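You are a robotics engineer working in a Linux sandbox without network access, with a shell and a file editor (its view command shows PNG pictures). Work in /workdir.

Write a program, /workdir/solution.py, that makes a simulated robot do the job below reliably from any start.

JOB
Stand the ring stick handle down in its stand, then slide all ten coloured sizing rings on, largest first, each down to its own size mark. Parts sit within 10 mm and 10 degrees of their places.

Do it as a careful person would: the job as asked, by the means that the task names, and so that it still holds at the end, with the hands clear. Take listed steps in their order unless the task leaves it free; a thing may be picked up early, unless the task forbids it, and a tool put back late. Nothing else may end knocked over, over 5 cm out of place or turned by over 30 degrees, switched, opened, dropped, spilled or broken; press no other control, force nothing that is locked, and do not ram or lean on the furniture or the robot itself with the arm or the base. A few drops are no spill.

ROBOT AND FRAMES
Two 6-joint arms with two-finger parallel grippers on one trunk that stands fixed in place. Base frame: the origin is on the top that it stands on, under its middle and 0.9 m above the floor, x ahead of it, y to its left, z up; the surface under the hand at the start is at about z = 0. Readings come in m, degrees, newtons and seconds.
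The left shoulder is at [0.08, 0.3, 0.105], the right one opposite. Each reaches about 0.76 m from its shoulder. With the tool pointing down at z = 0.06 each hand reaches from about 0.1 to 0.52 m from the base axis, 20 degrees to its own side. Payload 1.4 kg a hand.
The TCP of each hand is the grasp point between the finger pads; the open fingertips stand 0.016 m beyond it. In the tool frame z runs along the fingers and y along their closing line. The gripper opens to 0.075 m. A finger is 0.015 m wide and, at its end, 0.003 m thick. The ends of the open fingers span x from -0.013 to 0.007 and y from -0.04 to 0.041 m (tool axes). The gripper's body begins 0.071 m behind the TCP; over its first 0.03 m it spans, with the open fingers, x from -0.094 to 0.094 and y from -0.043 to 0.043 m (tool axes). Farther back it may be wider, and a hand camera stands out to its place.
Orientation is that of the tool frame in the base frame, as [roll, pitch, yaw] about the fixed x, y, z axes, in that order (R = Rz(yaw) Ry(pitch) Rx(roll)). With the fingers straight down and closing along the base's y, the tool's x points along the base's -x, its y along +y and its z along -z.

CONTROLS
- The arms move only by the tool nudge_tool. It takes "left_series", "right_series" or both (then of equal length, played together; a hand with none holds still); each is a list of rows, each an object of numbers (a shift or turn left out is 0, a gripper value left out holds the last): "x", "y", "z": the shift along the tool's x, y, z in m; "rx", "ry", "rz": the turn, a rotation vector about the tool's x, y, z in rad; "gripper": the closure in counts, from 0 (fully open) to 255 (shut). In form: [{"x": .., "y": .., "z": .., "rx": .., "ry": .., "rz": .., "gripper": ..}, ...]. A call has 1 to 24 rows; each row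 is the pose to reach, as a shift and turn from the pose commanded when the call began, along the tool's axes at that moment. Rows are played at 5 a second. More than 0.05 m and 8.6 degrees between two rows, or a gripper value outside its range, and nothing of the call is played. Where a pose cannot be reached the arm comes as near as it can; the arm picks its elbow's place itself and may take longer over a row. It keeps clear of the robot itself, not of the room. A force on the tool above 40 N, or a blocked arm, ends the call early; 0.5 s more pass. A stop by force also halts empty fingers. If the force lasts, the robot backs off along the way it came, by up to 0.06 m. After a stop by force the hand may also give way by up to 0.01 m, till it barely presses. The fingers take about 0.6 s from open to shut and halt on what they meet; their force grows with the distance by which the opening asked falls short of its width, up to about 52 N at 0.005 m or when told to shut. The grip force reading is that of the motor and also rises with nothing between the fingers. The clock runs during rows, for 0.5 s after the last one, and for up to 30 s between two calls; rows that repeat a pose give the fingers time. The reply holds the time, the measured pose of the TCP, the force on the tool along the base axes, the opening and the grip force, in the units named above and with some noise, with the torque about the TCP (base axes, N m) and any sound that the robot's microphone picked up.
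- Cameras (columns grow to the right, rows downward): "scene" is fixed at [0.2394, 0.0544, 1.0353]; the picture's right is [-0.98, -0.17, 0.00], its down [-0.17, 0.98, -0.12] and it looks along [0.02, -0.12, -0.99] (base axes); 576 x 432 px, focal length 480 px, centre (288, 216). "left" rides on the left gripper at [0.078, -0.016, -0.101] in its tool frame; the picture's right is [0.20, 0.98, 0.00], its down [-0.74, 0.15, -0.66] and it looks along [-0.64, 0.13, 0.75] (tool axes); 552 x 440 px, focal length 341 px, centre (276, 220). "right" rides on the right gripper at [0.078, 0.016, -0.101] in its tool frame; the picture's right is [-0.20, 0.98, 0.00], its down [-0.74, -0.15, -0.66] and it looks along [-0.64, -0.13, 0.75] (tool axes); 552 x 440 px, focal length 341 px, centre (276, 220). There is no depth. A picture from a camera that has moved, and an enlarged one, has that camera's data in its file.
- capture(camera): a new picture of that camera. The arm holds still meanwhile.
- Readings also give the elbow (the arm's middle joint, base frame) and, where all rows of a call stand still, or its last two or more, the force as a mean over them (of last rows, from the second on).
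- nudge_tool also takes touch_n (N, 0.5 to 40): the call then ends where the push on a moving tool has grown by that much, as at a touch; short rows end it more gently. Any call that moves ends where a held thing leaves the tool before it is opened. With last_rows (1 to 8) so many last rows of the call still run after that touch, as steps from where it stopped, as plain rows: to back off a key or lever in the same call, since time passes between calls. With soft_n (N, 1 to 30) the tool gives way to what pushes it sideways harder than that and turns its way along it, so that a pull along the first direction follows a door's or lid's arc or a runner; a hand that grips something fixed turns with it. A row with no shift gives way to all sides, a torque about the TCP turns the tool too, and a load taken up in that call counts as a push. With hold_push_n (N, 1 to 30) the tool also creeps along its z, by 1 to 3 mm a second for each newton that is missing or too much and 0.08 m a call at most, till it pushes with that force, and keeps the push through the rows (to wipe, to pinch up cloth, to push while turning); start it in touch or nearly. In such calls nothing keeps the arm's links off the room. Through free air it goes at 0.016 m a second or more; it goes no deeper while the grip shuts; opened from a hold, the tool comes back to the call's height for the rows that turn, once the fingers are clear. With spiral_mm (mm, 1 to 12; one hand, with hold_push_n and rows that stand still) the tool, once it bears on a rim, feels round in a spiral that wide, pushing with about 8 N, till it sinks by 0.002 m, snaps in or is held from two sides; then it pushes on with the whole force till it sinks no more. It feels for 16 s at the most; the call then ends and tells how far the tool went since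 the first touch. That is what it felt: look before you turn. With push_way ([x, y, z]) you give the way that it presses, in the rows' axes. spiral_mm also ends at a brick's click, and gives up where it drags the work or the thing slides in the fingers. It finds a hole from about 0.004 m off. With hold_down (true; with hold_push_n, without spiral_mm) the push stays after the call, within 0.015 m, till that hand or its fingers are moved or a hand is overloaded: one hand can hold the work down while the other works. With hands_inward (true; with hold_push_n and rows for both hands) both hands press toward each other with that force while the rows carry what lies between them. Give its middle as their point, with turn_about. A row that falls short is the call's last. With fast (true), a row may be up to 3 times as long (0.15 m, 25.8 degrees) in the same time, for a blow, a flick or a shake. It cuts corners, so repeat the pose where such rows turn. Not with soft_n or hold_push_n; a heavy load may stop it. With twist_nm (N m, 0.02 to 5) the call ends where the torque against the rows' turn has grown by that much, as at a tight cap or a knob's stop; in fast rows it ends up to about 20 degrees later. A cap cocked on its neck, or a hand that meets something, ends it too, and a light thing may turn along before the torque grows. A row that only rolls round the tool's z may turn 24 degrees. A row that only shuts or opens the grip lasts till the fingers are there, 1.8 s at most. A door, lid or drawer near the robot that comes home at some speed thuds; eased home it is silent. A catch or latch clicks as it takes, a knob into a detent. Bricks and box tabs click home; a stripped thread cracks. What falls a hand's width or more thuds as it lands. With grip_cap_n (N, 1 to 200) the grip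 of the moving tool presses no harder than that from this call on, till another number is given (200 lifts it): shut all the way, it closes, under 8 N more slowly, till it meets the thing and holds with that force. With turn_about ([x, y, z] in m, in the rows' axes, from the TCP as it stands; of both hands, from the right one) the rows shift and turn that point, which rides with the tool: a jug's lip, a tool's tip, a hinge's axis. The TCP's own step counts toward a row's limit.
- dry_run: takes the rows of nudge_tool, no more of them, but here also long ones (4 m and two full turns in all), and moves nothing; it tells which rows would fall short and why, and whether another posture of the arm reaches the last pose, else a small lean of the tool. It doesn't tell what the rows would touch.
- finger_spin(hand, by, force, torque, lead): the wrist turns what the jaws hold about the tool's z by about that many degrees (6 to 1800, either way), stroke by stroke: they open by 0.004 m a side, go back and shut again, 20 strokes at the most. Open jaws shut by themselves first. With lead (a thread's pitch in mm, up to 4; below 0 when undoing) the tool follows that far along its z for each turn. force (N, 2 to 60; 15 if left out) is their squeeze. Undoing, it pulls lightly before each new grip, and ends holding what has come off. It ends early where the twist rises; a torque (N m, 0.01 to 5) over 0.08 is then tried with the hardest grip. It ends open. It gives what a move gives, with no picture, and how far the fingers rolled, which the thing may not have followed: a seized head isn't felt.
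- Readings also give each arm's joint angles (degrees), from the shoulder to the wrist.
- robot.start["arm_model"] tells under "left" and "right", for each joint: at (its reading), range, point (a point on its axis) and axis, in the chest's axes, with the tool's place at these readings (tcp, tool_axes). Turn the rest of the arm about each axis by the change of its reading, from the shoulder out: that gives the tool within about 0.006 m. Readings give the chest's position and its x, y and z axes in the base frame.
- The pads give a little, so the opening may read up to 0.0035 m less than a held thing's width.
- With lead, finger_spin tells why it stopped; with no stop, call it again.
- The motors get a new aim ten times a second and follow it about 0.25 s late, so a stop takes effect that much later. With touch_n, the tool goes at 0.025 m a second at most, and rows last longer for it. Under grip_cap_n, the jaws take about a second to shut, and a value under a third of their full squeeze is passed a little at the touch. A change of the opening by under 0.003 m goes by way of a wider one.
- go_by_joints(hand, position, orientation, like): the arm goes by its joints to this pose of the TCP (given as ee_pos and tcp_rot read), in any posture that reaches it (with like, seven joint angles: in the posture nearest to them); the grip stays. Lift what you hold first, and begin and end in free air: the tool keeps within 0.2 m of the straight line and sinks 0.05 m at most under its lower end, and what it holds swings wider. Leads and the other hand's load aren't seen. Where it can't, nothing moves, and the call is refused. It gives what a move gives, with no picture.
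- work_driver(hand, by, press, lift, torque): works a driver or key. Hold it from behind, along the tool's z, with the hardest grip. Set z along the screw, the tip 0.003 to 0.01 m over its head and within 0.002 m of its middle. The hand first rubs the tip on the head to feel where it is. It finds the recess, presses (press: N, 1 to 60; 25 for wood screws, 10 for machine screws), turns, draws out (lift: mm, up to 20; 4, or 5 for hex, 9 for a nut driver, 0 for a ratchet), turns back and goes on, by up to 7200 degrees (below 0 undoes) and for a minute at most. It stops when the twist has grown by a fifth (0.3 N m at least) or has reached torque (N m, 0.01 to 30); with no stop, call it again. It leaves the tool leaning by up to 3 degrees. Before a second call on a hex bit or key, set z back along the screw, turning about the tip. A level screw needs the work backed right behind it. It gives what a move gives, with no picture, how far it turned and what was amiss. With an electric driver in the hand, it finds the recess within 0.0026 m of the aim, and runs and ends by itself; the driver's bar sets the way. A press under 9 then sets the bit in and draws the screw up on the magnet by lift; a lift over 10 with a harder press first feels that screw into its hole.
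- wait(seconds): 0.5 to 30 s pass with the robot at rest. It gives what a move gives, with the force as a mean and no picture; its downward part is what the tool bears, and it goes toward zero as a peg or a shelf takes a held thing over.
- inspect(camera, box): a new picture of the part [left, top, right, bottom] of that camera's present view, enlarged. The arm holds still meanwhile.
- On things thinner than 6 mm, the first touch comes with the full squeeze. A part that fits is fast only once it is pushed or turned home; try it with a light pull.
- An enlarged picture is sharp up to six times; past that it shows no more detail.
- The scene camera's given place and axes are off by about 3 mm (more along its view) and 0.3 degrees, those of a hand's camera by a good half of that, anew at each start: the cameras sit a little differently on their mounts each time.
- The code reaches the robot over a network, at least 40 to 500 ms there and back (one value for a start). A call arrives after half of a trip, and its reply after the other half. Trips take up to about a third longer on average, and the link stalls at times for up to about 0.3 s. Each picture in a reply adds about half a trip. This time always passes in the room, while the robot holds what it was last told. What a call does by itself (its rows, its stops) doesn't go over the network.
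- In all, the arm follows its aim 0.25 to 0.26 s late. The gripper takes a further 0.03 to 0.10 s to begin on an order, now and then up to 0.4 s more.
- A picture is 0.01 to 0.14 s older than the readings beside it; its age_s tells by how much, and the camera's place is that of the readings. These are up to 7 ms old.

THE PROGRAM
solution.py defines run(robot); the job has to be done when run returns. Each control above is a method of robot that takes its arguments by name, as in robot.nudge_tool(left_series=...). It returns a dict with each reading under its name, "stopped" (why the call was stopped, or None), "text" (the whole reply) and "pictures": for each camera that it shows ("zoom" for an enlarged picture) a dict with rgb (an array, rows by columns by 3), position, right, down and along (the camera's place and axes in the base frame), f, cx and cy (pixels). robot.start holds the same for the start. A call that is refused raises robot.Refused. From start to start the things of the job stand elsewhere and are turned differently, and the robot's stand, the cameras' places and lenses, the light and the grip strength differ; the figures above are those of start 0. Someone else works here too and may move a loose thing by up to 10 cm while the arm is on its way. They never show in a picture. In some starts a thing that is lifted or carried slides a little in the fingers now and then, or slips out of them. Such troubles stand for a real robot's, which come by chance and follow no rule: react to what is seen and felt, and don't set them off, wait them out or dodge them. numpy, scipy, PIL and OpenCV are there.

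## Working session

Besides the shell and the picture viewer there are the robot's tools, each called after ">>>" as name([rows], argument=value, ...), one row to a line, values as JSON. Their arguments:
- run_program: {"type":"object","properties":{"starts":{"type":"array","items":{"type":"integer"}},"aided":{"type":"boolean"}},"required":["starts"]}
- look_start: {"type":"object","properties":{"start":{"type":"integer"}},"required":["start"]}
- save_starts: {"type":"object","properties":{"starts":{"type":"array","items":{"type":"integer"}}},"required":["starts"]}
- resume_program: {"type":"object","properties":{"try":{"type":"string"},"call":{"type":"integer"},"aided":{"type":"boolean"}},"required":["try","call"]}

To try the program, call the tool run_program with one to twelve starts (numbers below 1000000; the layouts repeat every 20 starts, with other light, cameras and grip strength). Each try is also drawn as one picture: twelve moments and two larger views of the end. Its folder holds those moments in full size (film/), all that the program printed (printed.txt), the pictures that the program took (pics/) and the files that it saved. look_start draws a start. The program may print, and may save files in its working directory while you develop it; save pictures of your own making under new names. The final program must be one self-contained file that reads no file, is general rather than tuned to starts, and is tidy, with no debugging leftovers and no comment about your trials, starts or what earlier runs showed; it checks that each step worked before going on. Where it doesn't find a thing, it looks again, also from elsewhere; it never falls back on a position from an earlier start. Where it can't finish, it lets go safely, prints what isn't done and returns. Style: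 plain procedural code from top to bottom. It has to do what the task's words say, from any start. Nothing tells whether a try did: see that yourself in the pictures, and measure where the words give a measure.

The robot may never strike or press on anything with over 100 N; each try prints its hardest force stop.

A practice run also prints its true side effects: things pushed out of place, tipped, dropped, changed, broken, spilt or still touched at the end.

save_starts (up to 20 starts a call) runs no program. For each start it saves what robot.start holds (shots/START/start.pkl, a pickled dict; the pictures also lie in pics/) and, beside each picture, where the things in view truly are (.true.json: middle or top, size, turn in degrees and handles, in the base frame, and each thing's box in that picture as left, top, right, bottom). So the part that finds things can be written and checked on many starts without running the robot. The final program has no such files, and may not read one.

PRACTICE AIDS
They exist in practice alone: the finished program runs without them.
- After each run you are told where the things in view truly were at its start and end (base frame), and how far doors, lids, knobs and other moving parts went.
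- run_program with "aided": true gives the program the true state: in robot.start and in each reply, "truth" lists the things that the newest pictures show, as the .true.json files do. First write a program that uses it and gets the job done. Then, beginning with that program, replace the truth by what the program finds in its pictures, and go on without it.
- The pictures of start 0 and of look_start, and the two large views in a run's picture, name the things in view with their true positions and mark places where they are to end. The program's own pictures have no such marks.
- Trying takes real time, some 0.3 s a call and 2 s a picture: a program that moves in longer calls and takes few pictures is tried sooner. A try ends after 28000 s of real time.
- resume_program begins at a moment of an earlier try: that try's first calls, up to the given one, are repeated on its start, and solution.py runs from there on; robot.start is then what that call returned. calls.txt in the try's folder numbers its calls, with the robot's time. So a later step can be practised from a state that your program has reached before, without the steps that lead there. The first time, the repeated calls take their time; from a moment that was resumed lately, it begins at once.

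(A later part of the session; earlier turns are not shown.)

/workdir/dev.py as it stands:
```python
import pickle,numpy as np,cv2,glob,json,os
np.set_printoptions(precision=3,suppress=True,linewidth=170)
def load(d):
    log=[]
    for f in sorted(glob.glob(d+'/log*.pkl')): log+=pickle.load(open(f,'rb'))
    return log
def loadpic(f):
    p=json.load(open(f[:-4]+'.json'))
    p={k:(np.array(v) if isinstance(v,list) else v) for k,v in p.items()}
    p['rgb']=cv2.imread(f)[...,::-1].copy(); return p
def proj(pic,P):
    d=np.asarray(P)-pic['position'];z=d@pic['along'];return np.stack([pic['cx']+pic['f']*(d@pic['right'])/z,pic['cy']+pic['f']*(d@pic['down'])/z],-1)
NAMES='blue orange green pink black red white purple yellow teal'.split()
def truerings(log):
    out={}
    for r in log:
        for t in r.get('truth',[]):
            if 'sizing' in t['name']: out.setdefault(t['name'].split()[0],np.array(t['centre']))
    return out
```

View /workdir/pics/m.png

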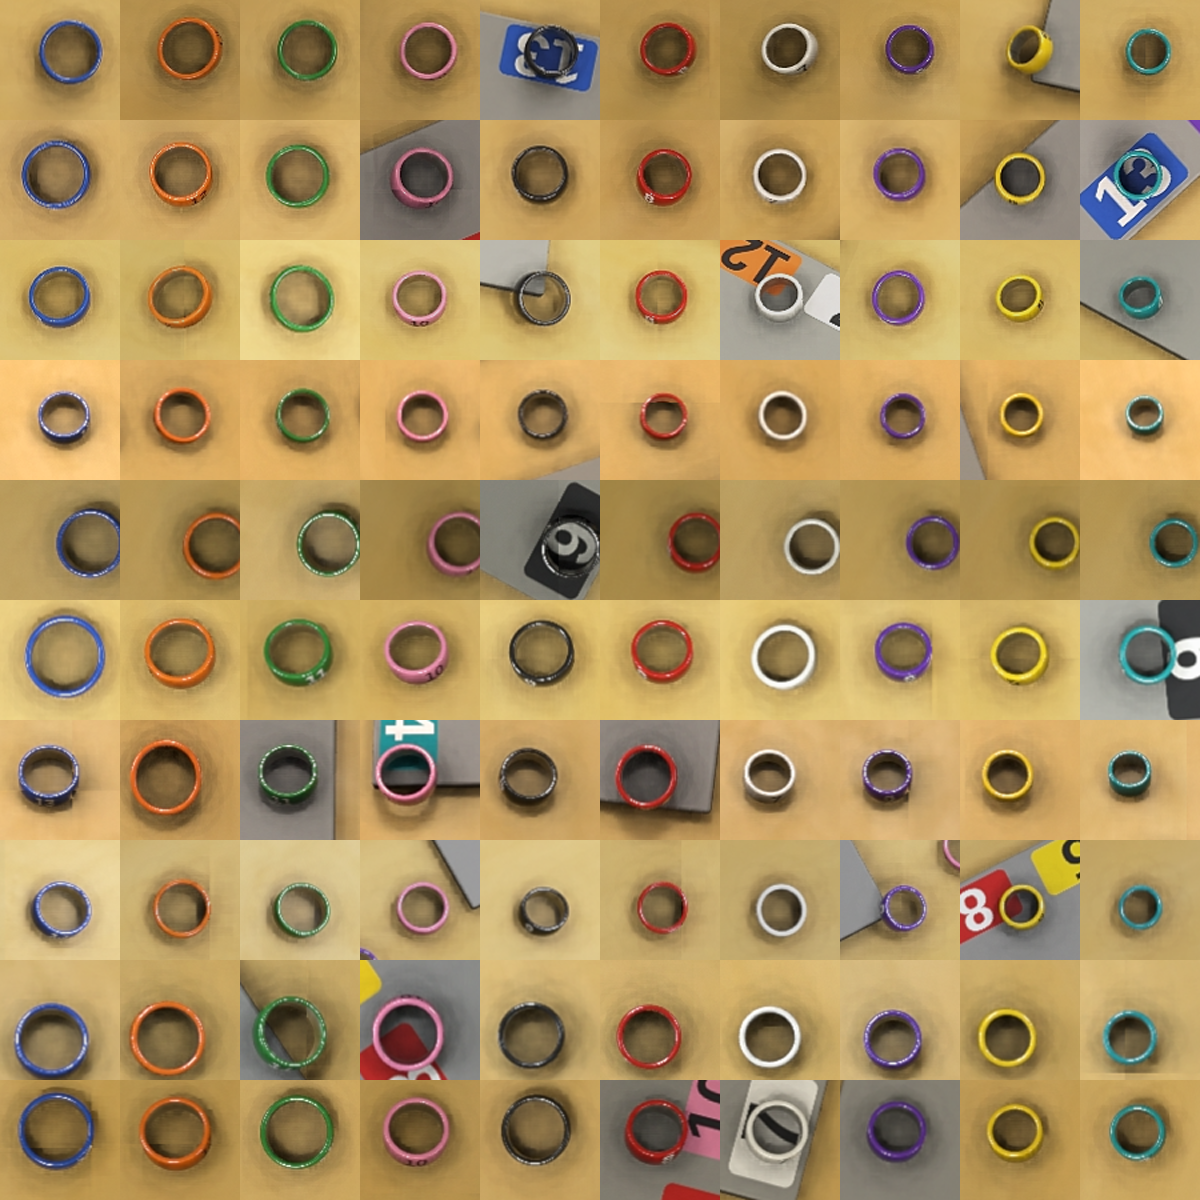

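View /workdir/pics/m2.png

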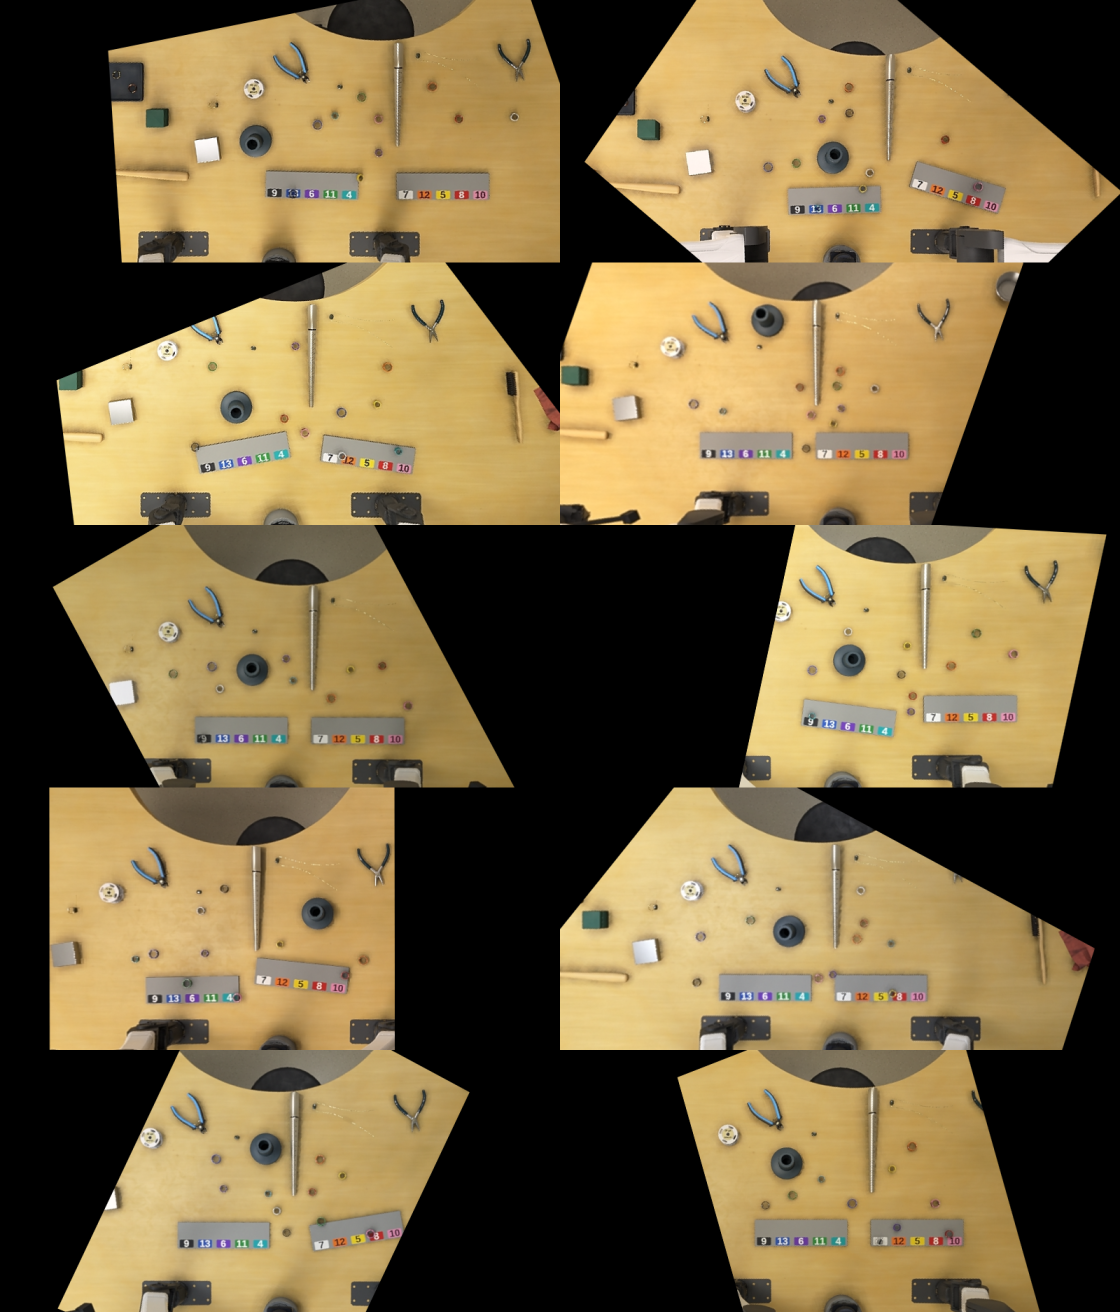

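```bash
mkdir -p /workdir/src; cd /workdir; cat > src/p1_base.py <<'EOF'
"""Stand the ring stick in its stand and slide the ten sizing rings on, largest first."""
import warnings
from types import SimpleNamespace

import cv2
import numpy as np
from scipy.ndimage import map_coordinates
from scipy.optimize import least_squares
from scipy.spatial.transform import Rotation

UP = np.array([0.0, 0.0, 1.0])

# The colour key on the size boards: ring colour -> ring size, largest first.
SIZES = {"blue": 13, "orange": 12, "green": 11, "pink": 10, "black": 9,
         "red": 8, "white": 7, "purple": 6, "yellow": 5, "teal": 4}
# Hue, spread of hue, and the saturations over which a pixel comes to count as that colour.
HUES = {"blue": (226, 16, 0.2, 0.45), "orange": (22, 8, 0.58, 0.72), "green": (118, 28, 0.2, 0.4),
        "pink": (345, 17, 0.15, 0.3), "red": (2, 10, 0.5, 0.68), "purple": (276, 22, 0.2, 0.45),
        "yellow": (48, 6, 0.6, 0.74), "teal": (176, 18, 0.25, 0.45)}
WOOD = np.array([1.0, 0.83, 0.495])
RING_HALF = 0.004
RING_WALL = 0.00193
BOARD_TOP = 0.006


# ---------------------------------------------------------------- geometry

def unit(v):
    return v / np.linalg.norm(v, axis=-1, keepdims=True)


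def ramp(x, low, high):
    return np.clip((x - low) / (high - low), 0, 1)


def rot(axis, degrees):
    c, s = np.cos(np.radians(degrees)), np.sin(np.radians(degrees))
    if axis == "x":
        return np.array([[1, 0, 0], [0, c, -s], [0, s, c]])
    if axis == "y":
        return np.array([[c, 0, s], [0, 1, 0], [-s, 0, c]])
    return np.array([[c, -s, 0], [s, c, 0], [0, 0, 1]])


def turn(vector):
    return cv2.Rodrigues(np.asarray(vector, float))[0]


def angle_between(a, b):
    return np.degrees(np.arccos(np.clip(unit(a) @ unit(b), -1, 1)))


def across(axis):
    """Two unit vectors at right angles to the axis and to each other."""
    first = unit(np.cross(axis, np.eye(3)[np.argmin(abs(axis))]))
    return first, np.cross(axis, first)


def circle(axis, count=48):
    first, second = across(axis)
    angles = np.linspace(0, 2 * np.pi, count, endpoint=False)[:, None]
    return np.cos(angles) * first + np.sin(angles) * second


def inner_radius(name):
    return (11.63 + 0.8128 * SIZES[name]) / 2000


def outer_radius(name):
    return inner_radius(name) + RING_WALL


# ---------------------------------------------------------------- arm kinematics

SIDE = {"left": 1.0, "right": -1.0}
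DOWN = np.diag([-1.0, 1.0, -1.0])
LIMITS = np.array([[-148, 173], [-88, 118], [16, 175], [-88, 88], [2, 178], [-118, 118]], float)
UPPER_ARM = 0.264
FOREARM = np.array([0.245, 0.0, 0.06])
WRIST_LINK = 0.074
WRIST = np.array([-0.044, 0.0, -0.1663])


def arm_root(hand):
    return np.array([0.06, 0.3 * SIDE[hand], 0.105])


def links(hand, q):
    """Shoulder, elbow, both wrist points, the TCP and the tool's axes for six joint angles."""
    side = SIDE[hand]
    axes = rot("z", -side * q[0])
    shoulder = arm_root(hand) + 0.02 * axes[:, 0]
    axes = axes @ rot("y", q[1])
    elbow = shoulder + UPPER_ARM * axes[:, 2]
    axes = axes @ rot("y", q[2] - 90)
    knuckle = elbow + axes @ FOREARM
    axes = axes @ rot("y", q[3] - 90)
    wrist = knuckle - WRIST_LINK * axes[:, 2]
    axes = axes @ rot("x", side * (q[4] - 90)) @ rot("z", side * q[5]) @ DOWN
    return shoulder, elbow, knuckle, wrist, wrist - axes @ WRIST, axes


def forward(hand, q):
    return links(hand, q)[4:]


def inverse(hand, tcp, axes):
    """Joint angles for a pose of the tool with the elbow up, or None where it is too far."""
    side = SIDE[hand]
    wrist = tcp + axes @ WRIST - arm_root(hand)
    yaw = np.degrees(np.arctan2(wrist[1], wrist[0]))
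    m = rot("z", -yaw) @ axes @ DOWN
    pitch = np.arctan2(m[0, 2], m[2, 2])
    swing = -np.degrees(np.arcsin(np.clip(m[1, 2], -1, 1)))
    roll = np.degrees(np.arctan2(m[1, 0], m[1, 1]))
    out = np.hypot(wrist[0], wrist[1]) - 0.02 + WRIST_LINK * np.sin(pitch)
    rise = wrist[2] + WRIST_LINK * np.cos(pitch)
    fore = np.hypot(FOREARM[0], FOREARM[2])
    cosine = (out ** 2 + rise ** 2 - UPPER_ARM ** 2 - fore ** 2) / (2 * UPPER_ARM * fore)
    if abs(cosine) > 1:
        return None
    bend = np.arccos(cosine)
    shoulder = np.degrees(np.arctan2(out, rise) - np.arctan2(fore * np.sin(bend), UPPER_ARM + fore * cosine))
    elbow = np.degrees(bend + np.arctan2(FOREARM[2], FOREARM[0]))
    return np.array([-side * yaw, shoulder, elbow, np.degrees(pitch) + 180 - shoulder - elbow,
                     90 + side * swing, side * roll])


def joint_margin(q):
    return -99.0 if q is None else min((q - LIMITS[:, 0]).min(), (LIMITS[:, 1] - q).min())


def leaning(heading, tilt):
    """Tool axes with the fingers swung forward from straight down; they close level."""
    return rot("z", heading) @ rot("y", -tilt) @ DOWN


EOF
cat > src/p2_vision.py <<'EOF'
# ---------------------------------------------------------------- pictures

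def project(pic, points):
    """Column and row, as array indices, at which points show in a picture."""
    d = np.asarray(points) - pic["position"]
    depth = np.maximum(d @ pic["along"], 1e-3)
    return np.stack([pic["cx"] + pic["f"] * (d @ pic["right"]) / depth,
                     pic["cy"] + pic["f"] * (d @ pic["down"]) / depth], -1) - 0.5


def ray(pic, pixel):
    pixel = np.asarray(pixel, float) + 0.5
    return unit(pic["along"] * pic["f"] + (pixel[..., :1] - pic["cx"]) * pic["right"]
                + (pixel[..., 1:] - pic["cy"]) * pic["down"])


def at_height(pic, point, z):
    """The point at height z that shows in the same pixel as the given one."""
    d = point - pic["position"]
    return pic["position"] + d * (z - pic["position"][2]) / d[2]


def in_view(pic, points, border=0):
    pixels = project(pic, points)
    return ((pixels >= border) & (pixels <= np.array(pic["rgb"].shape[1::-1]) - 1 - border)).all(-1)


def to_hsv(rgb):
    return np.moveaxis(cv2.cvtColor(rgb, cv2.COLOR_RGB2HSV), -1, 0)


def wood_colour(rgb):
    """Median colour of the bench top in a picture, or None where little of it shows."""
    small = np.ascontiguousarray(rgb[::4, ::4], np.float32) / 255
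    hue, sat, value = to_hsv(small)
    wood = (hue > 27) & (hue < 55) & (sat > 0.3) & (sat < 0.65) & (value > 0.45) & (value < 0.93)
    return np.median(small[wood], 0) if wood.mean() > 0.05 else None


def balanced(pic, gain):
    return dict(pic, rgb=pic["rgb"].astype(np.float32) * (np.asarray(gain, np.float32) / 255))


def likeness(hsv, name):
    """How much each pixel looks like the named colour, from 0 to 1."""
    hue, sat, value = hsv
    if name == "white":
        return ramp(sat, 0.33, 0.18) * ramp(value, 0.55, 0.75)
    if name == "black":
        return ramp(value, 0.4, 0.22) * ramp(sat * value, 0.16, 0.08)
    middle, spread, pale, full = HUES[name]
    off = np.square(((hue - middle + 180) % 360 - 180) / spread)
    like = np.exp(-0.5 * np.minimum(off * off, 30)) * ramp(sat, pale, full) * ramp(value, 0.06, 0.16)
    return like * ramp(sat, 0.72, 0.58) if name == "pink" else like


def top_view(pic, box, z, step):
    """The picture laid out on the plane at height z; rows run along x and columns along y."""
    x, y = np.meshgrid(np.arange(box[0], box[1], step), np.arange(box[2], box[3], step), indexing="ij")
    pixels = project(pic, np.dstack([x, y, np.full_like(x, z)])).astype(np.float32)
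    seen = cv2.remap(np.ones(pic["rgb"].shape[:2], np.uint8), pixels, None, cv2.INTER_NEAREST) > 0
    return cv2.remap(pic["rgb"], pixels, None, cv2.INTER_LINEAR, borderMode=cv2.BORDER_REPLICATE), seen


def box_around(point, half):
    return point[0] - half, point[0] + half, point[1] - half, point[1] + half


def peak(score):
    """Row and column of the highest score, to a part of a pixel, and that score."""
    row, column = np.unravel_index(np.argmax(score[1:-1, 1:-1]), score[1:-1, 1:-1].shape)
    near = score[row:row + 3, column:column + 3]
    shift = [np.clip(0.5 * (a - c) / min(a - 2 * b + c, -1e-9), -0.5, 0.5) for a, b, c in (near[:, 1], near[1])]
    return np.array([row + 1, column + 1]) + shift, float(near[1, 1])


def edge_directions(rgb):
    """Direction of the edge at each pixel as a doubled angle, nearly free of its contrast."""
    rgb = cv2.GaussianBlur(rgb, (0, 0), 0.6)
    down, right = cv2.Scharr(rgb, -1, 0, 1) / 32, cv2.Scharr(rgb, -1, 1, 0) / 32
    dd, rr, dr = (np.einsum("ijk,ijk->ij", a, b) for a, b in ((down, down), (right, right), (down, right)))
    total = dd + rr + 0.035 ** 2
    return (dd - rr) / total, 2 * dr / total


def band(low, high):
    """A ring-shaped kernel between two radii in pixels, and the bearing of each of its pixels."""
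    reach = int(high) + 2
    rows, columns = np.mgrid[-reach:reach + 1, -reach:reach + 1]
    radius = np.hypot(rows, columns)
    weight = ramp(radius, low - 0.5, low + 0.5) * ramp(radius, high + 0.5, high - 0.5)
    return weight / weight.sum(), np.arctan2(columns, rows)


def roundness(edges, low, high):
    weight, bearing = band(low, high)
    return (cv2.filter2D(edges[0], -1, weight * np.cos(2 * bearing))
            + cv2.filter2D(edges[1], -1, weight * np.sin(2 * bearing)))


def find_rings(pic, box, names, step=0.0006):
    """The best place and its score for each named ring lying in the box, seen from above."""
    rgb, seen = top_view(pic, box, 2 * RING_HALF, step)
    edges, hsv = edge_directions(rgb), to_hsv(rgb)
    found = {}
    for name in names:
        low, high = inner_radius(name) / step, outer_radius(name) / step
        like = likeness(hsv, name)
        on = cv2.filter2D(like, -1, band(low, high)[0])
        off = np.maximum(cv2.filter2D(like, -1, band(0, low - 3)[0]),
                         cv2.filter2D(like, -1, band(high + 3, high + 6)[0]))
        colour = np.sqrt(np.maximum(on - 0.6 * off, 0))
        place, score = peak(np.maximum(roundness(edges, low - 1, high + 1), 0) * colour * seen)
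        found[name] = np.array([box[0] + place[0] * step, box[2] + place[1] * step, 2 * RING_HALF]), score
    return found


EOF
cat > build.sh <<'EOF'
cd /workdir; cat src/p*.py > lib.py
EOF
sh build.sh; cat >> dev.py <<'EOF'
def mos(d):
    import lib
    m=pickle.load(open(d+'/mosaic.pk','rb'));return lib.balanced(m,0.8*lib.WOOD/lib.wood_colour(m['rgb']))
EOF
cat > t.py <<'EOF'
from dev import *
import lib,time
from lib import *
op=lib.peak
def pk(s):
    p,v=op(s);s=s.copy();cv2.circle(s,(int(p[1]),int(p[0])),20,0,-1);sec.append(op(s)[1]);return p,v
lib.peak=pk
for d in sorted(glob.glob('runs/005_*')):
    T=truerings(load(d));m=mos(d);sec=[];t=time.time()
    f=find_rings(m,(0.1,0.66,-0.75,0.75),NAMES)
    E=np.array([f[n][0]-T[n] for n in NAMES])[:,:2]*1e3;med=np.median(E,0)
    print(d[-2:],'%.1fs'%(time.time()-t),med.round(),' '.join('%s %.2f/%.2f %.0f|'%(n[:3],f[n][1],s,np.linalg.norm(e-med)) for n,s,e in zip(NAMES,sec,E)))
EOF
python3 t.py
```

```text
22 3.3s [-5.  3.] blu 0.77/0.22 1| ora 0.76/0.29 0| gre 0.67/0.25 1| pin 0.79/0.30 1| bla 0.49/0.28 1| red 0.65/0.26 0| whi 0.82/0.38 0| pur 0.72/0.23 0| yel 0.54/0.23 1| tea 0.75/0.14 1|
23 3.2s [ 1. -1.] blu 0.65/0.26 1| ora 0.65/0.29 1| gre 0.66/0.24 1| pin 0.81/0.31 2| bla 0.54/0.28 0| red 0.64/0.25 2| whi 0.83/0.27 1| pur 0.70/0.22 0| yel 0.71/0.24 0| tea 0.68/0.13 1|
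24 3.2s [-1.  0.] blu 0.72/0.26 0| ora 0.65/0.28 0| gre 0.66/0.25 0| pin 0.73/0.29 1| bla 0.36/0.27 1| red 0.63/0.27 0| whi 0.82/0.22 3| pur 0.70/0.21 1| yel 0.72/0.15 1| tea 0.67/0.14 3|
26 3.3s [1. 0.] blu 0.29/0.27 176| ora 0.71/0.27 1| gre 0.61/0.27 0| pin 0.54/0.32 0| bla 0.29/0.26 266| red 0.46/0.27 1| whi 0.83/0.36 1| pur 0.54/0.23 0| yel 0.70/0.28 0| tea 0.20/0.16 2|
27 3.2s [-13.  -5.] blu 0.64/0.28 1| ora 0.73/0.30 1| gre 0.37/0.26 1| pin 0.82/0.31 2| bla 0.30/0.28 1| red 0.61/0.26 1| whi 0.87/0.23 1| pur 0.70/0.23 0| yel 0.76/0.26 1| tea 0.71/0.15 0|
29 3.3s [-2. -2.] blu 0.74/0.27 1| ora 0.69/0.30 1| gre 0.56/0.25 1| pin 0.77/0.31 2| bla 0.51/0.30 0| red 0.62/0.26 0| whi 0.88/0.22 2| pur 0.71/0.22 1| yel 0.75/0.24 1| tea 0.73/0.15 2|
30 3.4s [-5.  1.] blu 0.37/0.27 0| ora 0.77/0.25 0| gre 0.37/0.25 3| pin 0.82/0.33 3| bla 0.37/0.34 1| red 0.71/0.27 0| whi 0.88/0.40 0| pur 0.43/0.23 1| yel 0.65/0.25 1| tea 0.48/0.21 1|
33 3.3s [ 5. -1.] blu 0.33/0.27 2| ora 0.63/0.24 0| gre 0.37/0.26 2| pin 0.75/0.31 0| bla 0.31/0.30 3| red 0.57/0.30 1| whi 0.83/0.24 1| pur 0.40/0.23 1| yel 0.71/0.26 2| tea 0.65/0.16 1|
34 3.3s [-6. -4.] blu 0.61/0.26 2| ora 0.71/0.25 1| gre 0.46/0.26 2| pin 0.86/0.30 1| bla 0.51/0.34 1| red 0.61/0.19 0| whi 0.85/0.29 0| pur 0.58/0.23 2| yel 0.75/0.24 1| tea 0.67/0.15 1|
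37 3.3s [ 2. -2.] blu 0.75/0.27 0| ora 0.72/0.26 1| gre 0.65/0.26 0| pin 0.85/0.32 0| bla 0.49/0.31 1| red 0.67/0.27 3| whi 0.62/0.22 1| pur 0.72/0.22 2| yel 0.77/0.25 1| tea 0.72/0.14 1|
```

```bash
cd /workdir; python3 - <<'EOF'
s=open('src/p2_vision.py').read()
s=s[:s.index('def find_rings')]+'''def polar(image, centre, radii, count=64):
    """The image sampled round a centre: one row for each bearing, one column for each radius."""
    bearings = np.linspace(0, 2 * np.pi, count, endpoint=False)[:, None]
    places = [centre[0] + radii * np.cos(bearings), centre[1] + radii * np.sin(bearings)]
    return map_coordinates(image, places, order=1, mode="nearest"), bearings


def ring_evidence(edges, like, centre, low, high):
    """Near 1 where an edge runs all the way round the centre and the band has the colour."""
    radii = np.arange(low - 1.5, high + 2, 0.5)
    (first, bearings), (second, _) = polar(edges[0], centre, radii), polar(edges[1], centre, radii)
    strength = np.hypot(first, second) + 1e-6
    aligned = np.maximum(first * np.cos(2 * bearings) + second * np.sin(2 * bearings), 0) / strength
    closed = np.sort(strength * aligned ** 4, axis=1)[:, -4:].mean()
    on = np.sort(polar(like, centre, radii)[0], axis=1)[:, -3:].mean()
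    inside = polar(like, centre, np.arange(2, low - 4))[0].mean()
    outside = polar(like, centre, np.arange(high + 5, high + 9))[0].mean()
    return closed ** 2 * ramp(on - 0.75 * max(inside, outside), 0, 0.7) ** 0.5


def find_rings(pic, box, names, step=0.0006):
    """The best place and its score for each named ring lying in the box, seen from above."""
    rgb, seen = top_view(pic, box, 2 * RING_HALF, step)
    edges, hsv = edge_directions(rgb), to_hsv(rgb)
    candidates = []
    for name in names:
        low, high = inner_radius(name) / step, outer_radius(name) / step
        like = likeness(hsv, name)
        colour = np.sqrt(np.maximum(cv2.filter2D(like, -1, band(low, high + 1)[0]), 0))
        rough = np.maximum(roundness(edges, low - 1, high + 1), 0) ** 2 * colour * seen
        for _ in range(12):
            place = peak(rough)[0]
            cv2.circle(rough, (int(place[1]), int(place[0])), int(low / 2), 0, -1)
            point = np.array([box[0] + place[0] * step, box[2] + place[1] * step, 2 * RING_HALF])
            candidates.append((ring_evidence(edges, like, place, low, high), name, point))
    # Shadows and highlights make any ring a little black or white, so those two choose last.
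    found = {}
    for score, name, point in sorted(candidates, key=lambda c: -c[0] * (1 if c[1] in HUES else 0.6)):
        if name not in found and all(np.linalg.norm(point - other) > 0.012 for other, _ in found.values()):
            found[name] = point, score
    return found


'''
open('src/p2_vision.py','w').write(s)
EOF
sh build.sh; cat > t.py <<'EOF'
from dev import *
import lib,time
from lib import *
op=lib.ring_evidence
def pk(*a):
    v=op(*a);sec.append((v,a[2]));return v
lib.ring_evidence=pk
for d in sorted(glob.glob('runs/005_*')):
    T=truerings(load(d));m=mos(d);sec=[];t=time.time()
    f=find_rings(m,(0.1,0.66,-0.75,0.75),NAMES)
    P=np.array([(f[n][0][:2]-[.1,-.75])/.0006 for n in NAMES])
    sec=[max([v for v,p in sec[i*12:i*12+12] if np.linalg.norm(P-p,axis=1).min()>20]) for i in range(10)]
    E=np.array([f[n][0]-T[n] for n in NAMES])[:,:2]*1e3;med=np.median(E,0)
    print(d[-2:],'%.1fs'%(time.time()-t),med.round(),' '.join('%s %.2f/%.2f %.0f|'%(n[:3],f[n][1],s,np.linalg.norm(e-med)) for n,s,e in zip(NAMES,sec,E)))
EOF
python3 t.py
```

```text
Traceback (most recent call last):
  File "/workdir/t.py", line 12, in <module>
    sec=[max([v for v,p in sec[i*12:i*12+12] if np.linalg.norm(P-p,axis=1).min()>20]) for i in range(10)]
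         ~~~^^^^^^^^^^^^^^^^^^^^^^^^^^^^^^^^^^^^^^^^^^^^^^^^^^^^^^^^^^^^^^^^^^^^^^^^^
ValueError: max() iterable argument is empty
```

```bash
cd /workdir; sed -i 's/int(low \/ 2), 0, -1)/int(high), 0, -1)/' src/p2_vision.py; sed -i 's/sec=\[max(\[v/sec=[max([0]+[v/' t.py; sh build.sh; python3 t.py
```

```text
22 2.7s [-5.  3.] blu 0.87/0.07 1| ora 0.82/0.48 0| gre 0.74/0.16 1| pin 0.90/0.25 1| bla 0.57/0.45 1| red 0.76/0.16 0| whi 0.94/0.65 0| pur 0.82/0.22 0| yel 0.65/0.52 1| tea 0.86/0.08 1|
23 2.5s [ 1. -1.] blu 0.83/0.11 1| ora 0.79/0.16 1| gre 0.76/0.14 1| pin 0.89/0.25 2| bla 0.73/0.25 0| red 0.74/0.15 2| whi 0.93/0.13 1| pur 0.81/0.21 0| yel 0.92/0.23 0| tea 0.78/0.08 1|
24 2.5s [-1.  0.] blu 0.85/0.13 0| ora 0.75/0.14 0| gre 0.79/0.15 0| pin 0.87/0.22 1| bla 0.59/0.25 1| red 0.74/0.16 0| whi 0.91/0.14 3| pur 0.83/0.20 1| yel 0.87/0.17 1| tea 0.75/0.08 4|
26 2.5s [2. 1.] blu 0.40/0.21 1| ora 0.84/0.18 1| gre 0.73/0.19 0| pin 0.81/0.24 0| bla 0.49/0.26 0| red 0.65/0.17 1| whi 0.96/0.15 0| pur 0.79/0.23 0| yel 0.88/0.18 0| tea 0.29/0.09 1|
27 2.4s [-13.  -5.] blu 0.82/0.14 1| ora 0.81/0.15 1| gre 0.55/0.16 1| pin 0.89/0.23 2| bla 0.49/0.25 3| red 0.71/0.17 1| whi 0.95/0.14 1| pur 0.82/0.22 0| yel 0.90/0.19 1| tea 0.85/0.07 0|
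29 2.4s [-2. -2.] blu 0.89/0.14 2| ora 0.78/0.16 1| gre 0.71/0.15 2| pin 0.87/0.23 2| bla 0.74/0.26 0| red 0.75/0.17 0| whi 0.95/0.14 2| pur 0.82/0.21 0| yel 0.88/0.18 1| tea 0.83/0.10 2|
30 2.5s [-5.  1.] blu 0.54/0.13 0| ora 0.85/0.16 1| gre 0.58/0.17 3| pin 0.94/0.24 3| bla 0.61/0.25 1| red 0.83/0.17 0| whi 0.95/0.14 0| pur 0.63/0.23 0| yel 0.85/0.19 1| tea 0.70/0.10 1|
33 2.6s [ 5. -1.] blu 0.47/0.13 2| ora 0.74/0.16 0| gre 0.50/0.18 1| pin 0.89/0.22 0| bla 0.56/0.24 2| red 0.69/0.20 1| whi 0.95/0.15 1| pur 0.56/0.23 2| yel 0.91/0.17 2| tea 0.81/0.08 1|
34 2.5s [-6. -4.] blu 0.84/0.13 2| ora 0.85/0.17 1| gre 0.56/0.18 2| pin 0.94/0.24 1| bla 0.74/0.24 1| red 0.73/0.11 0| whi 0.96/0.14 0| pur 0.79/0.21 2| yel 0.91/0.18 1| tea 0.84/0.08 1|
37 2.5s [ 2. -2.] blu 0.87/0.13 0| ora 0.83/0.17 1| gre 0.76/0.16 0| pin 0.91/0.26 0| bla 0.73/0.29 1| red 0.79/0.17 3| whi 0.82/0.14 1| pur 0.77/0.21 2| yel 0.89/0.19 1| tea 0.87/0.07 1|
```

```bash
cd /workdir; cat > t.py <<'EOF'
from dev import *
from lib import *
rows=[];st=[]
for s in (24,26,27,30,34,37):
    d=f'runs/005_start{s}';log=load(d);m=mos(d)
    tr={t['name']:np.array(t['centre']) for r in log for t in r['truth']}
    T=truerings(log);f=find_rings(m,(0.1,0.66,-0.55,0.55),NAMES);off=np.median([f[n][0]-T[n] for n in NAMES],0)*[1,1,0]
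    c=tr['ring stick']+off
    im=top_view(m,(c[0]-.16,c[0]+.16,c[1]-.018,c[1]+.018-1e-6),0.01,0.0002)[0].transpose(1,0,2)[::-1,:1600].copy()
    for k in range(0,1600,50): cv2.line(im,(k,0),(k,8),(1,0,0))
    rows.append(im)
    c=tr['ring stick stand']+off
    if len(st)<3:
        im=top_view(m,box_around(c,.0533),0.06,0.0002)[0][:533,:533].copy()
        for r in (13,19): cv2.circle(im,(266,266),r*5,(1,0,0))
        st.append(im*1.5)
rows.append(np.pad(np.hstack(st),((0,0),(0,1),(0,0))))
cv2.imwrite('pics/m.png',np.vstack(rows)[...,::-1]*255)
EOF
python3 t.py 2>&1 | grep -v WARN
```

```text
(no output)
```

View /workdir/pics/m.png

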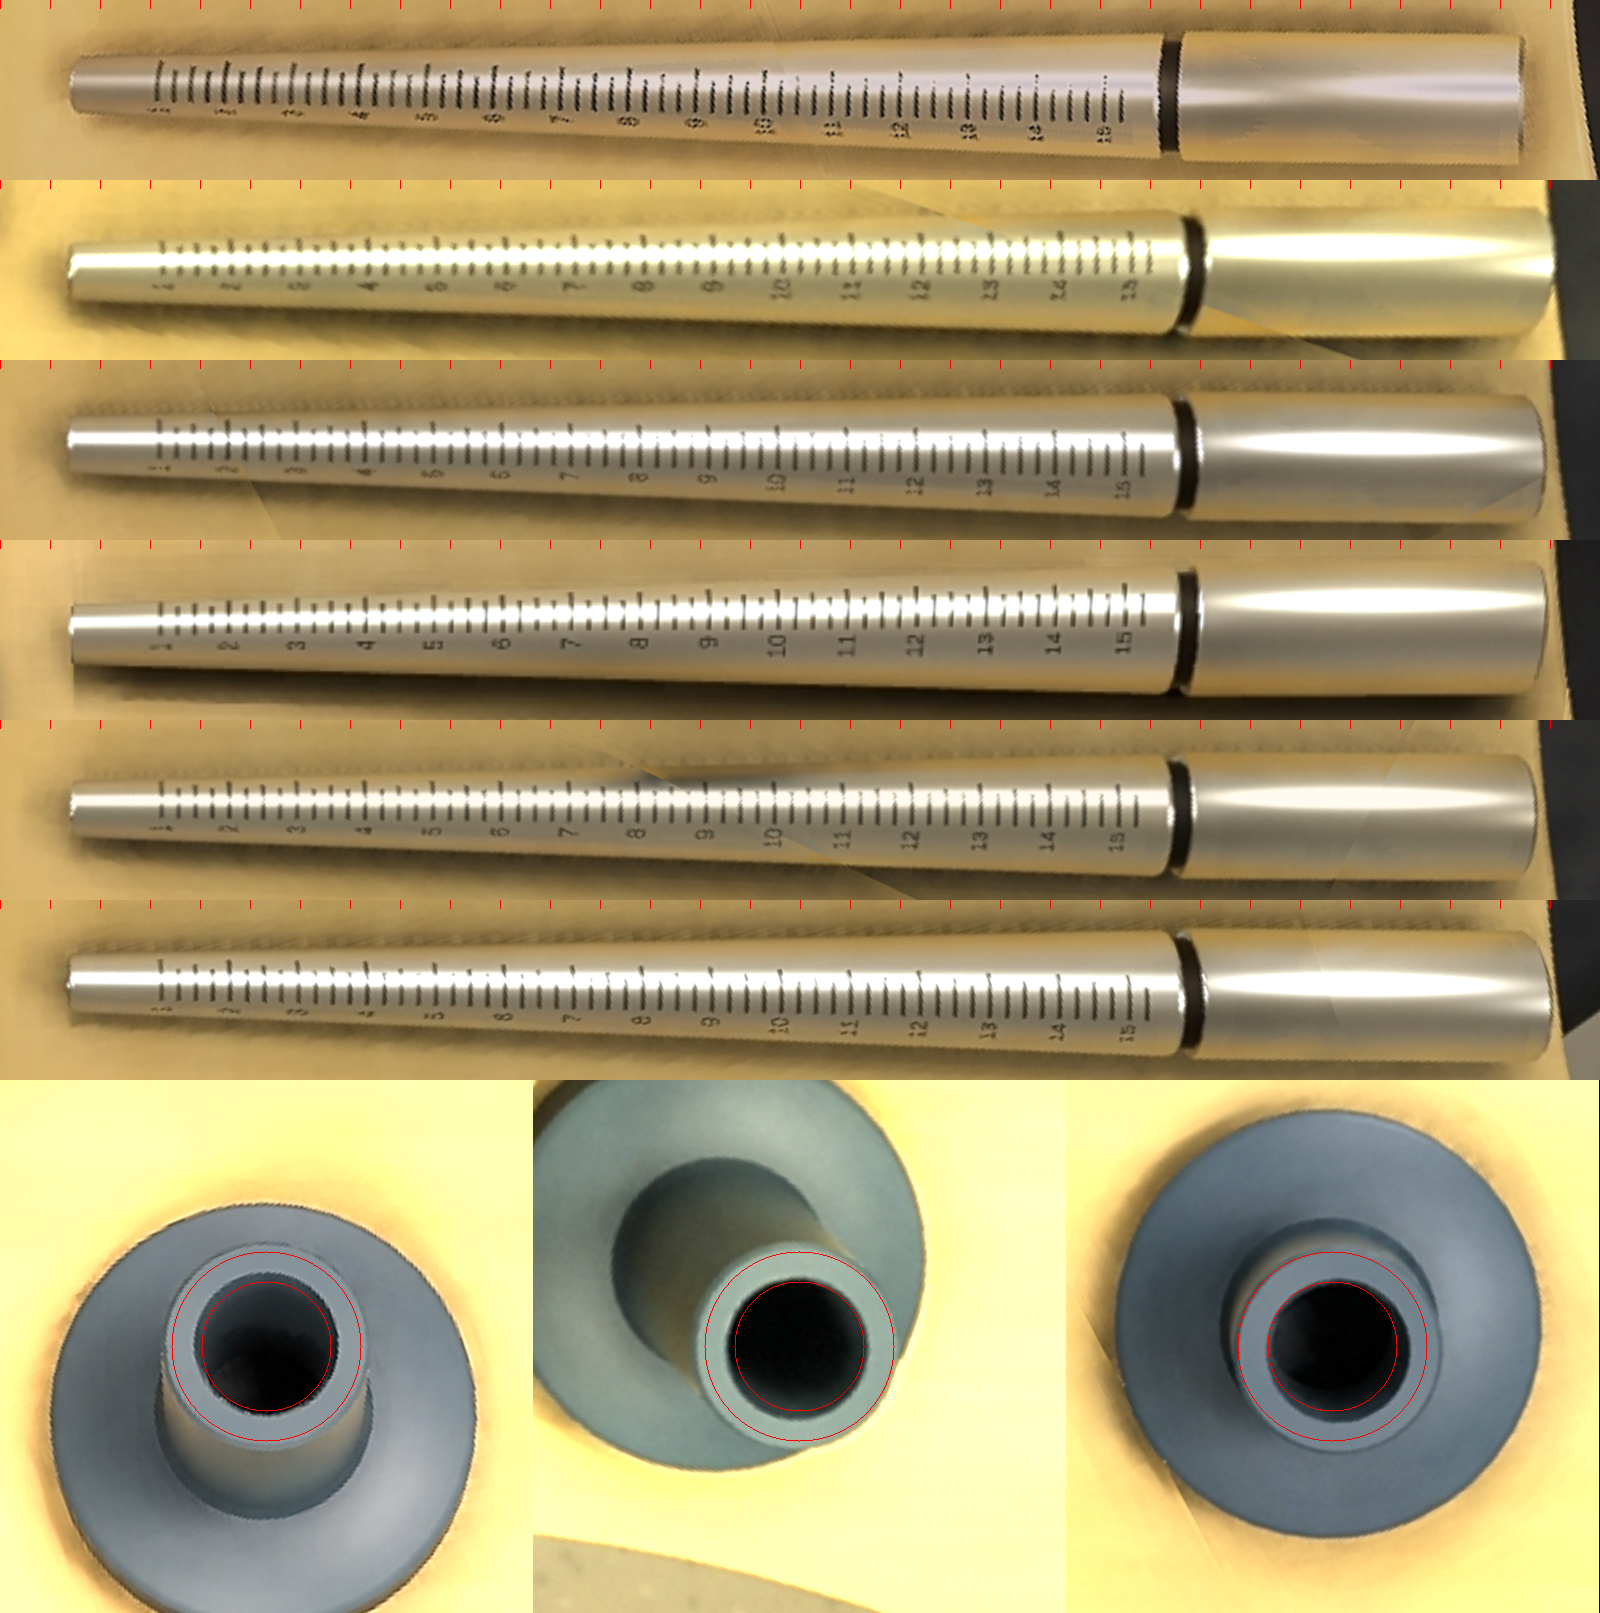

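```bash
cd /workdir; python3 - <<'EOF'
s=open('src/p1_base.py').read()
s=s.replace('''BOARD_TOP = 0.006
''','''BOARD_TOP = 0.006
BOARD_LABELS = (("black", "blue", "purple", "green", "teal"), ("white", "orange", "yellow", "red", "pink"))
STICK_LENGTH = 0.29
COLLAR = 0.22
STAND_TOP = 0.06
STAND_RADIUS = 0.045
BENCH = (0.09, 0.7, -0.8, 0.8)
''')
s=s.replace('''

# ---------------------------------------------------------------- arm kin''','''

def stick_radius(from_tip):
    return np.minimum(0.0057 + 0.03 * from_tip, 0.0125)


def mark_depth(name):
    """Distance from the stick's tip to this ring's size mark."""
    return (inner_radius(name) - 0.0057) / 0.03


# ---------------------------------------------------------------- arm kin''')
open('src/p1_base.py','w').write(s)
s=open('src/p2_vision.py').read()
s=s.replace('''            candidates.append((ring_evidence(edges, like, place, low, high), name, point))
''','''            on_bench = ramp((polar(hsv[2], place, np.array([0.026 / step]))[0] > 0.33).mean(), 0.35, 0.6)
            candidates.append((ring_evidence(edges, like, place, low, high) * on_bench, name, point))
''')
s+='''def find_stand(pic, box):
    """The middle of the stand's mouth and a score."""
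    step = 0.002
    rgb, seen = top_view(pic, box, 0.005, step)
    slate = ramp(rgb[..., 2] / (rgb[..., 0] + 0.01), 0.9, 1.1) * ramp(rgb.max(2), 0.6, 0.45) * seen
    radius = STAND_RADIUS / step
    place, score = peak(cv2.filter2D(slate, -1, band(0.5 * radius, radius - 1)[0])
                        - cv2.filter2D(slate, -1, band(radius + 1, radius + 5)[0]))
    foot = np.array([box[0] + place[0] * step, box[2] + place[1] * step])
    step, box = 0.0005, box_around(foot, 0.04)
    edges = edge_directions(2 * top_view(pic, box, STAND_TOP, step)[0])
    mouth = roundness(edges, 0.013 / step, 0.015 / step) + 0.5 * roundness(edges, 0.019 / step, 0.021 / step)
    place, sharp = peak(mouth[60:-60, 60:-60])
    return np.array([*(np.array(box[::2]) + (place + 60) * step), STAND_TOP]), min(score, sharp)


def strip(pic, tip, axis, along, aside):
    """The picture sampled along a stick's axis (rows) and across it as the camera sees it (columns)."""
    sideways = unit(np.cross(axis, tip - pic["position"]))
    points = tip + along[:, None, None] * axis + aside[..., None] * sideways
    pixels = project(pic, points).astype(np.float32)
    return cv2.remap(pic["rgb"], pixels, None, cv2.INTER_LINEAR, borderMode=cv2.BORDER_REPLICATE), sideways


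def refine_lying_stick(pic, tip, axis):
    """Fit the stick's two long edges and its black collar; the axis runs from tip to handle."""
    along, aside = np.arange(0.03, 0.27, 0.002), np.arange(-0.03, 0.0301, 0.0005)
    rgb, sideways = strip(pic, tip, axis, along, aside)
    rgb = cv2.blur(rgb, (1, 3))
    edge = np.minimum(np.linalg.norm(np.gradient(rgb, axis=1), axis=2), 0.06) / 0.06
    edge *= ramp(to_hsv(rgb)[1], 0.25, 0.45)
    shifts = np.arange(-0.012, 0.0121, 0.0004)
    share = along / STICK_LENGTH
    middle = shifts[:, None, None] * (1 - share) + shifts[None, :, None] * share
    rows = np.broadcast_to(np.arange(len(along)), middle.shape)
    fit = sum(map_coordinates(edge, [rows, (middle + s * stick_radius(along) + 0.03) / 0.0005], order=1).mean(2)
              for s in (-1, 1)) / 2
    place, straight = peak(fit)
    first, last = shifts[0] + place * 0.0004
    ends = [at_height(pic, end + shift * sideways, end[2])
            for end, shift in ((tip, first), (tip + STICK_LENGTH * axis, last))]
    tip, axis = ends[0], unit(ends[1] - ends[0])
    along = np.arange(COLLAR - 0.04, COLLAR + 0.04, 0.0005)
    value = strip(pic, tip + 0.011 * UP, axis, along, np.arange(-0.005, 0.0051, 0.001))[0].mean((1, 2))
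    value = np.convolve(value, np.ones(5) / 5, "same")
    dip = np.minimum(value[:-24], value[24:]) - value[12:-12]
    return tip + (along[12 + np.argmax(dip)] - COLLAR) * axis, axis, straight * ramp(dip.max(), 0.05, 0.3)


def find_lying_stick(pic, box):
    """Tip, axis and score of the stick where it lies on the bench."""
    step = 0.002
    rgb, seen = top_view(pic, box, 0.015, step)
    _, sat, value = to_hsv(cv2.blur(rgb, (3, 3)))
    steel = ramp(sat, 0.45, 0.25) * ramp(value, 0.35, 0.5) * seen
    rows, columns = np.mgrid[-76:77, -76:77] * step
    rough = []
    for heading in np.radians(np.arange(0, 180, 3)):
        along = rows * np.cos(heading) + columns * np.sin(heading)
        aside = columns * np.cos(heading) - rows * np.sin(heading)
        lanes = [(abs(along) < 0.145) & (abs(aside - offset) < 0.004) for offset in (0, -0.018, 0.018)]
        on, left, right = (cv2.filter2D(steel, -1, lane / lane.sum(), borderType=cv2.BORDER_CONSTANT)
                           for lane in lanes)
        place, score = peak(on - np.maximum(left, right))
        rough.append((score, heading, np.array(box[::2]) + place * step))
    fits = []
    for score, heading, middle in sorted(rough, key=lambda r: -r[0])[:3]:
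        for way in (-1, 1):
            axis = unit(np.array([way * np.cos(heading), way * np.sin(heading), 0.029]))
            tip, axis, fine = refine_lying_stick(pic, np.array([*middle, 0.01]) - axis * STICK_LENGTH / 2, axis)
            fits.append((tip, axis, fine * ramp(score, 0.1, 0.5)))
    return max(fits, key=lambda fit: fit[2])


def find_boards(pic):
    """Middle and long axis of each size board, and the middles of its labels."""
    step = 0.002
    hsv = to_hsv(top_view(pic, BENCH, BOARD_TOP, step)[0])
    grey = cv2.filter2D(ramp(hsv[1], 0.25, 0.15) * ramp(hsv[2], 0.25, 0.35), -1, band(11, 16)[0])
    boards = []
    for labels in BOARD_LABELS:
        spots = {}
        for index, name in enumerate(labels[1:], 1):
            place = peak(cv2.filter2D(likeness(hsv, name), -1, band(0, 9)[0]) * ramp(grey, 0.1, 0.35))[0]
            spots[index] = np.array([*(np.array(BENCH[::2]) + place * step), BOARD_TOP])
        pairs = [(a, b) for a in spots for b in spots
                 if a < b and abs(np.linalg.norm(spots[a] - spots[b]) - 0.05 * (b - a)) < 0.008]
        if len(pairs) >= 2:
            axis = unit(sum(spots[b] - spots[a] for a, b in pairs))
            third = np.mean([spots[i] - 0.05 * (i - 2) * axis for pair in pairs for i in pair], 0)
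            boards.append(SimpleNamespace(middle=third + 0.0205 * np.cross(UP, axis), axis=axis,
                                          labels=[third + 0.05 * (i - 2) * axis for i in range(5)]))
    return boards


def beyond_boards(boards, point):
    """How far a point lies outside the nearest board; below zero it is over one."""
    gaps = [1.0]
    for board in boards:
        d = point - board.middle
        over = np.array([abs(d @ board.axis) - 0.131, abs(d @ np.cross(UP, board.axis)) - 0.038])
        gaps.append(over.max() if over.max() < 0 else np.linalg.norm(np.maximum(over, 0)))
    return min(gaps)


'''
open('src/p2_vision.py','w').write(s)
EOF
sh build.sh; cat > t.py <<'EOF'
from dev import *
from lib import *
import time
ims=[]
for d in sorted(glob.glob('runs/005_*')):
    log=load(d);m=pickle.load(open(d+'/mosaic.pk','rb'));w=wood_colour(m['rgb']);m=balanced(m,[.8/w[0]]*3)
    tr={t['name']:np.array(t['centre']) for r in log for t in r['truth']}
    B={tuple(t['centre']):t['size'] for r in log for t in r['truth'] if 'board' in t['name']}
    T=truerings(log);f=find_rings(m,BENCH,NAMES);off=np.median([f[n][0]-T[n] for n in NAMES],0)*[1,1,0]
    t=time.time();s=find_stand(m,BENCH);k=find_lying_stick(m,BENCH);b=find_boards(m)
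    g=[np.median(top_view(m,box_around(x.middle+0.015*np.cross(UP,x.axis),.015),.006,.001)[0].reshape(-1,3),0) for x in b]
    print(d[-2:],'%.1f'%(time.time()-t),'%.2f'%min(v[1] for v in f.values()),((s[0]-off-tr['ring stick stand'])*1e3).round(1)[:2],'%.2f'%s[1],((k[0]+.145*k[1]-off-tr['ring stick'])*1e3).round(1),k[1][:2],'%.2f'%k[2],[(min([x.middle-off-np.array(c) for c in B],key=np.linalg.norm)*1e3).round(1)[:2].tolist() for x in b],g[0]/g[0][1],g[1]/g[1][1])
print(B)
EOF
python3 t.py
```

```text
22 2.1 0.56 [0.8 0.8] 0.91 [-0.4 -0.9 -0.1] [ 1.    -0.006] 0.99 [[-2.8, -1.4], [-3.6, -1.8]] [1.046 1.    0.925] [1.045 1.    0.928]
23 2.1 0.73 [0.6 0.3] 0.95 [-0.6 -1.1 -0.2] [ 1.    -0.007] 0.98 [[-3.0, -0.7], [-4.6, -0.6]] [1.058 1.    0.937] [1.055 1.    0.931]
24 2.1 0.59 [-0.4 -0.1] 0.94 [-0.1 -0.6 -0. ] [ 1.    -0.003] 0.97 [[-2.8, -2.2], [-3.6, -2.3]] [1.021 1.    0.942] [1.022 1.    0.93 ]
26 2.0 0.37 [ 0.3 -0.5] 0.56 [-0.2 -0.4 -0.1] [ 1.    -0.002] 0.83 [[-2.1, -1.0], [-3.1, -0.7]] [1.081 1.    0.904] [1.085 1.    0.904]
27 1.9 0.48 [0.9 1.3] 0.97 [-0.8 -0.7 -0.1] [ 1.    -0.004] 0.97 [[-2.9, -0.3], [-4.8, -2.0]] [1.009 1.    0.921] [1.012 1.    0.914]
29 2.1 0.71 [0.3 0.6] 0.98 [ 1.3 -0.1 -0.1] [1.    0.001] 0.95 [[-4.0, -0.6], [-2.2, -2.8]] [1.001 1.    0.954] [1.003 1.    0.949]
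30 2.2 0.50 [ 0.5 -0.5] 0.91 [ 0.  -0.7 -0. ] [ 1.    -0.006] 0.78 [[-2.8, 0.3], [-3.1, -1.3]] [1.037 1.    0.922] [1.063 1.    0.94 ]
33 2.1 0.52 [-0.5  0.6] 0.98 [-1.2 -0.4 -0. ] [ 1.    -0.008] 0.70 [[-2.2, -1.6], [-4.0, -1.3]] [0.996 1.    1.003] [0.999 1.    0.996]
34 2.1 0.59 [-0.8 -1.1] 1.00 [-2.3 -0.9 -0. ] [ 1.    -0.005] 0.86 [[-1.2, -2.6], [-2.0, -1.1]] [0.986 1.    0.983] [0.994 1.    0.979]
37 2.1 0.74 [-0.1  0.1] 0.82 [-0.4 -0.1 -0. ] [ 1.    -0.002] 0.99 [[-3.1, -1.7], [-3.1, -1.9]] [1.035 1.    0.91 ] [1.037 1.    0.899]
{(0.226, -0.215, 0.003): [0.264, 0.076, 0.006], (0.226, 0.115, 0.003): [0.264, 0.076, 0.006]}
```

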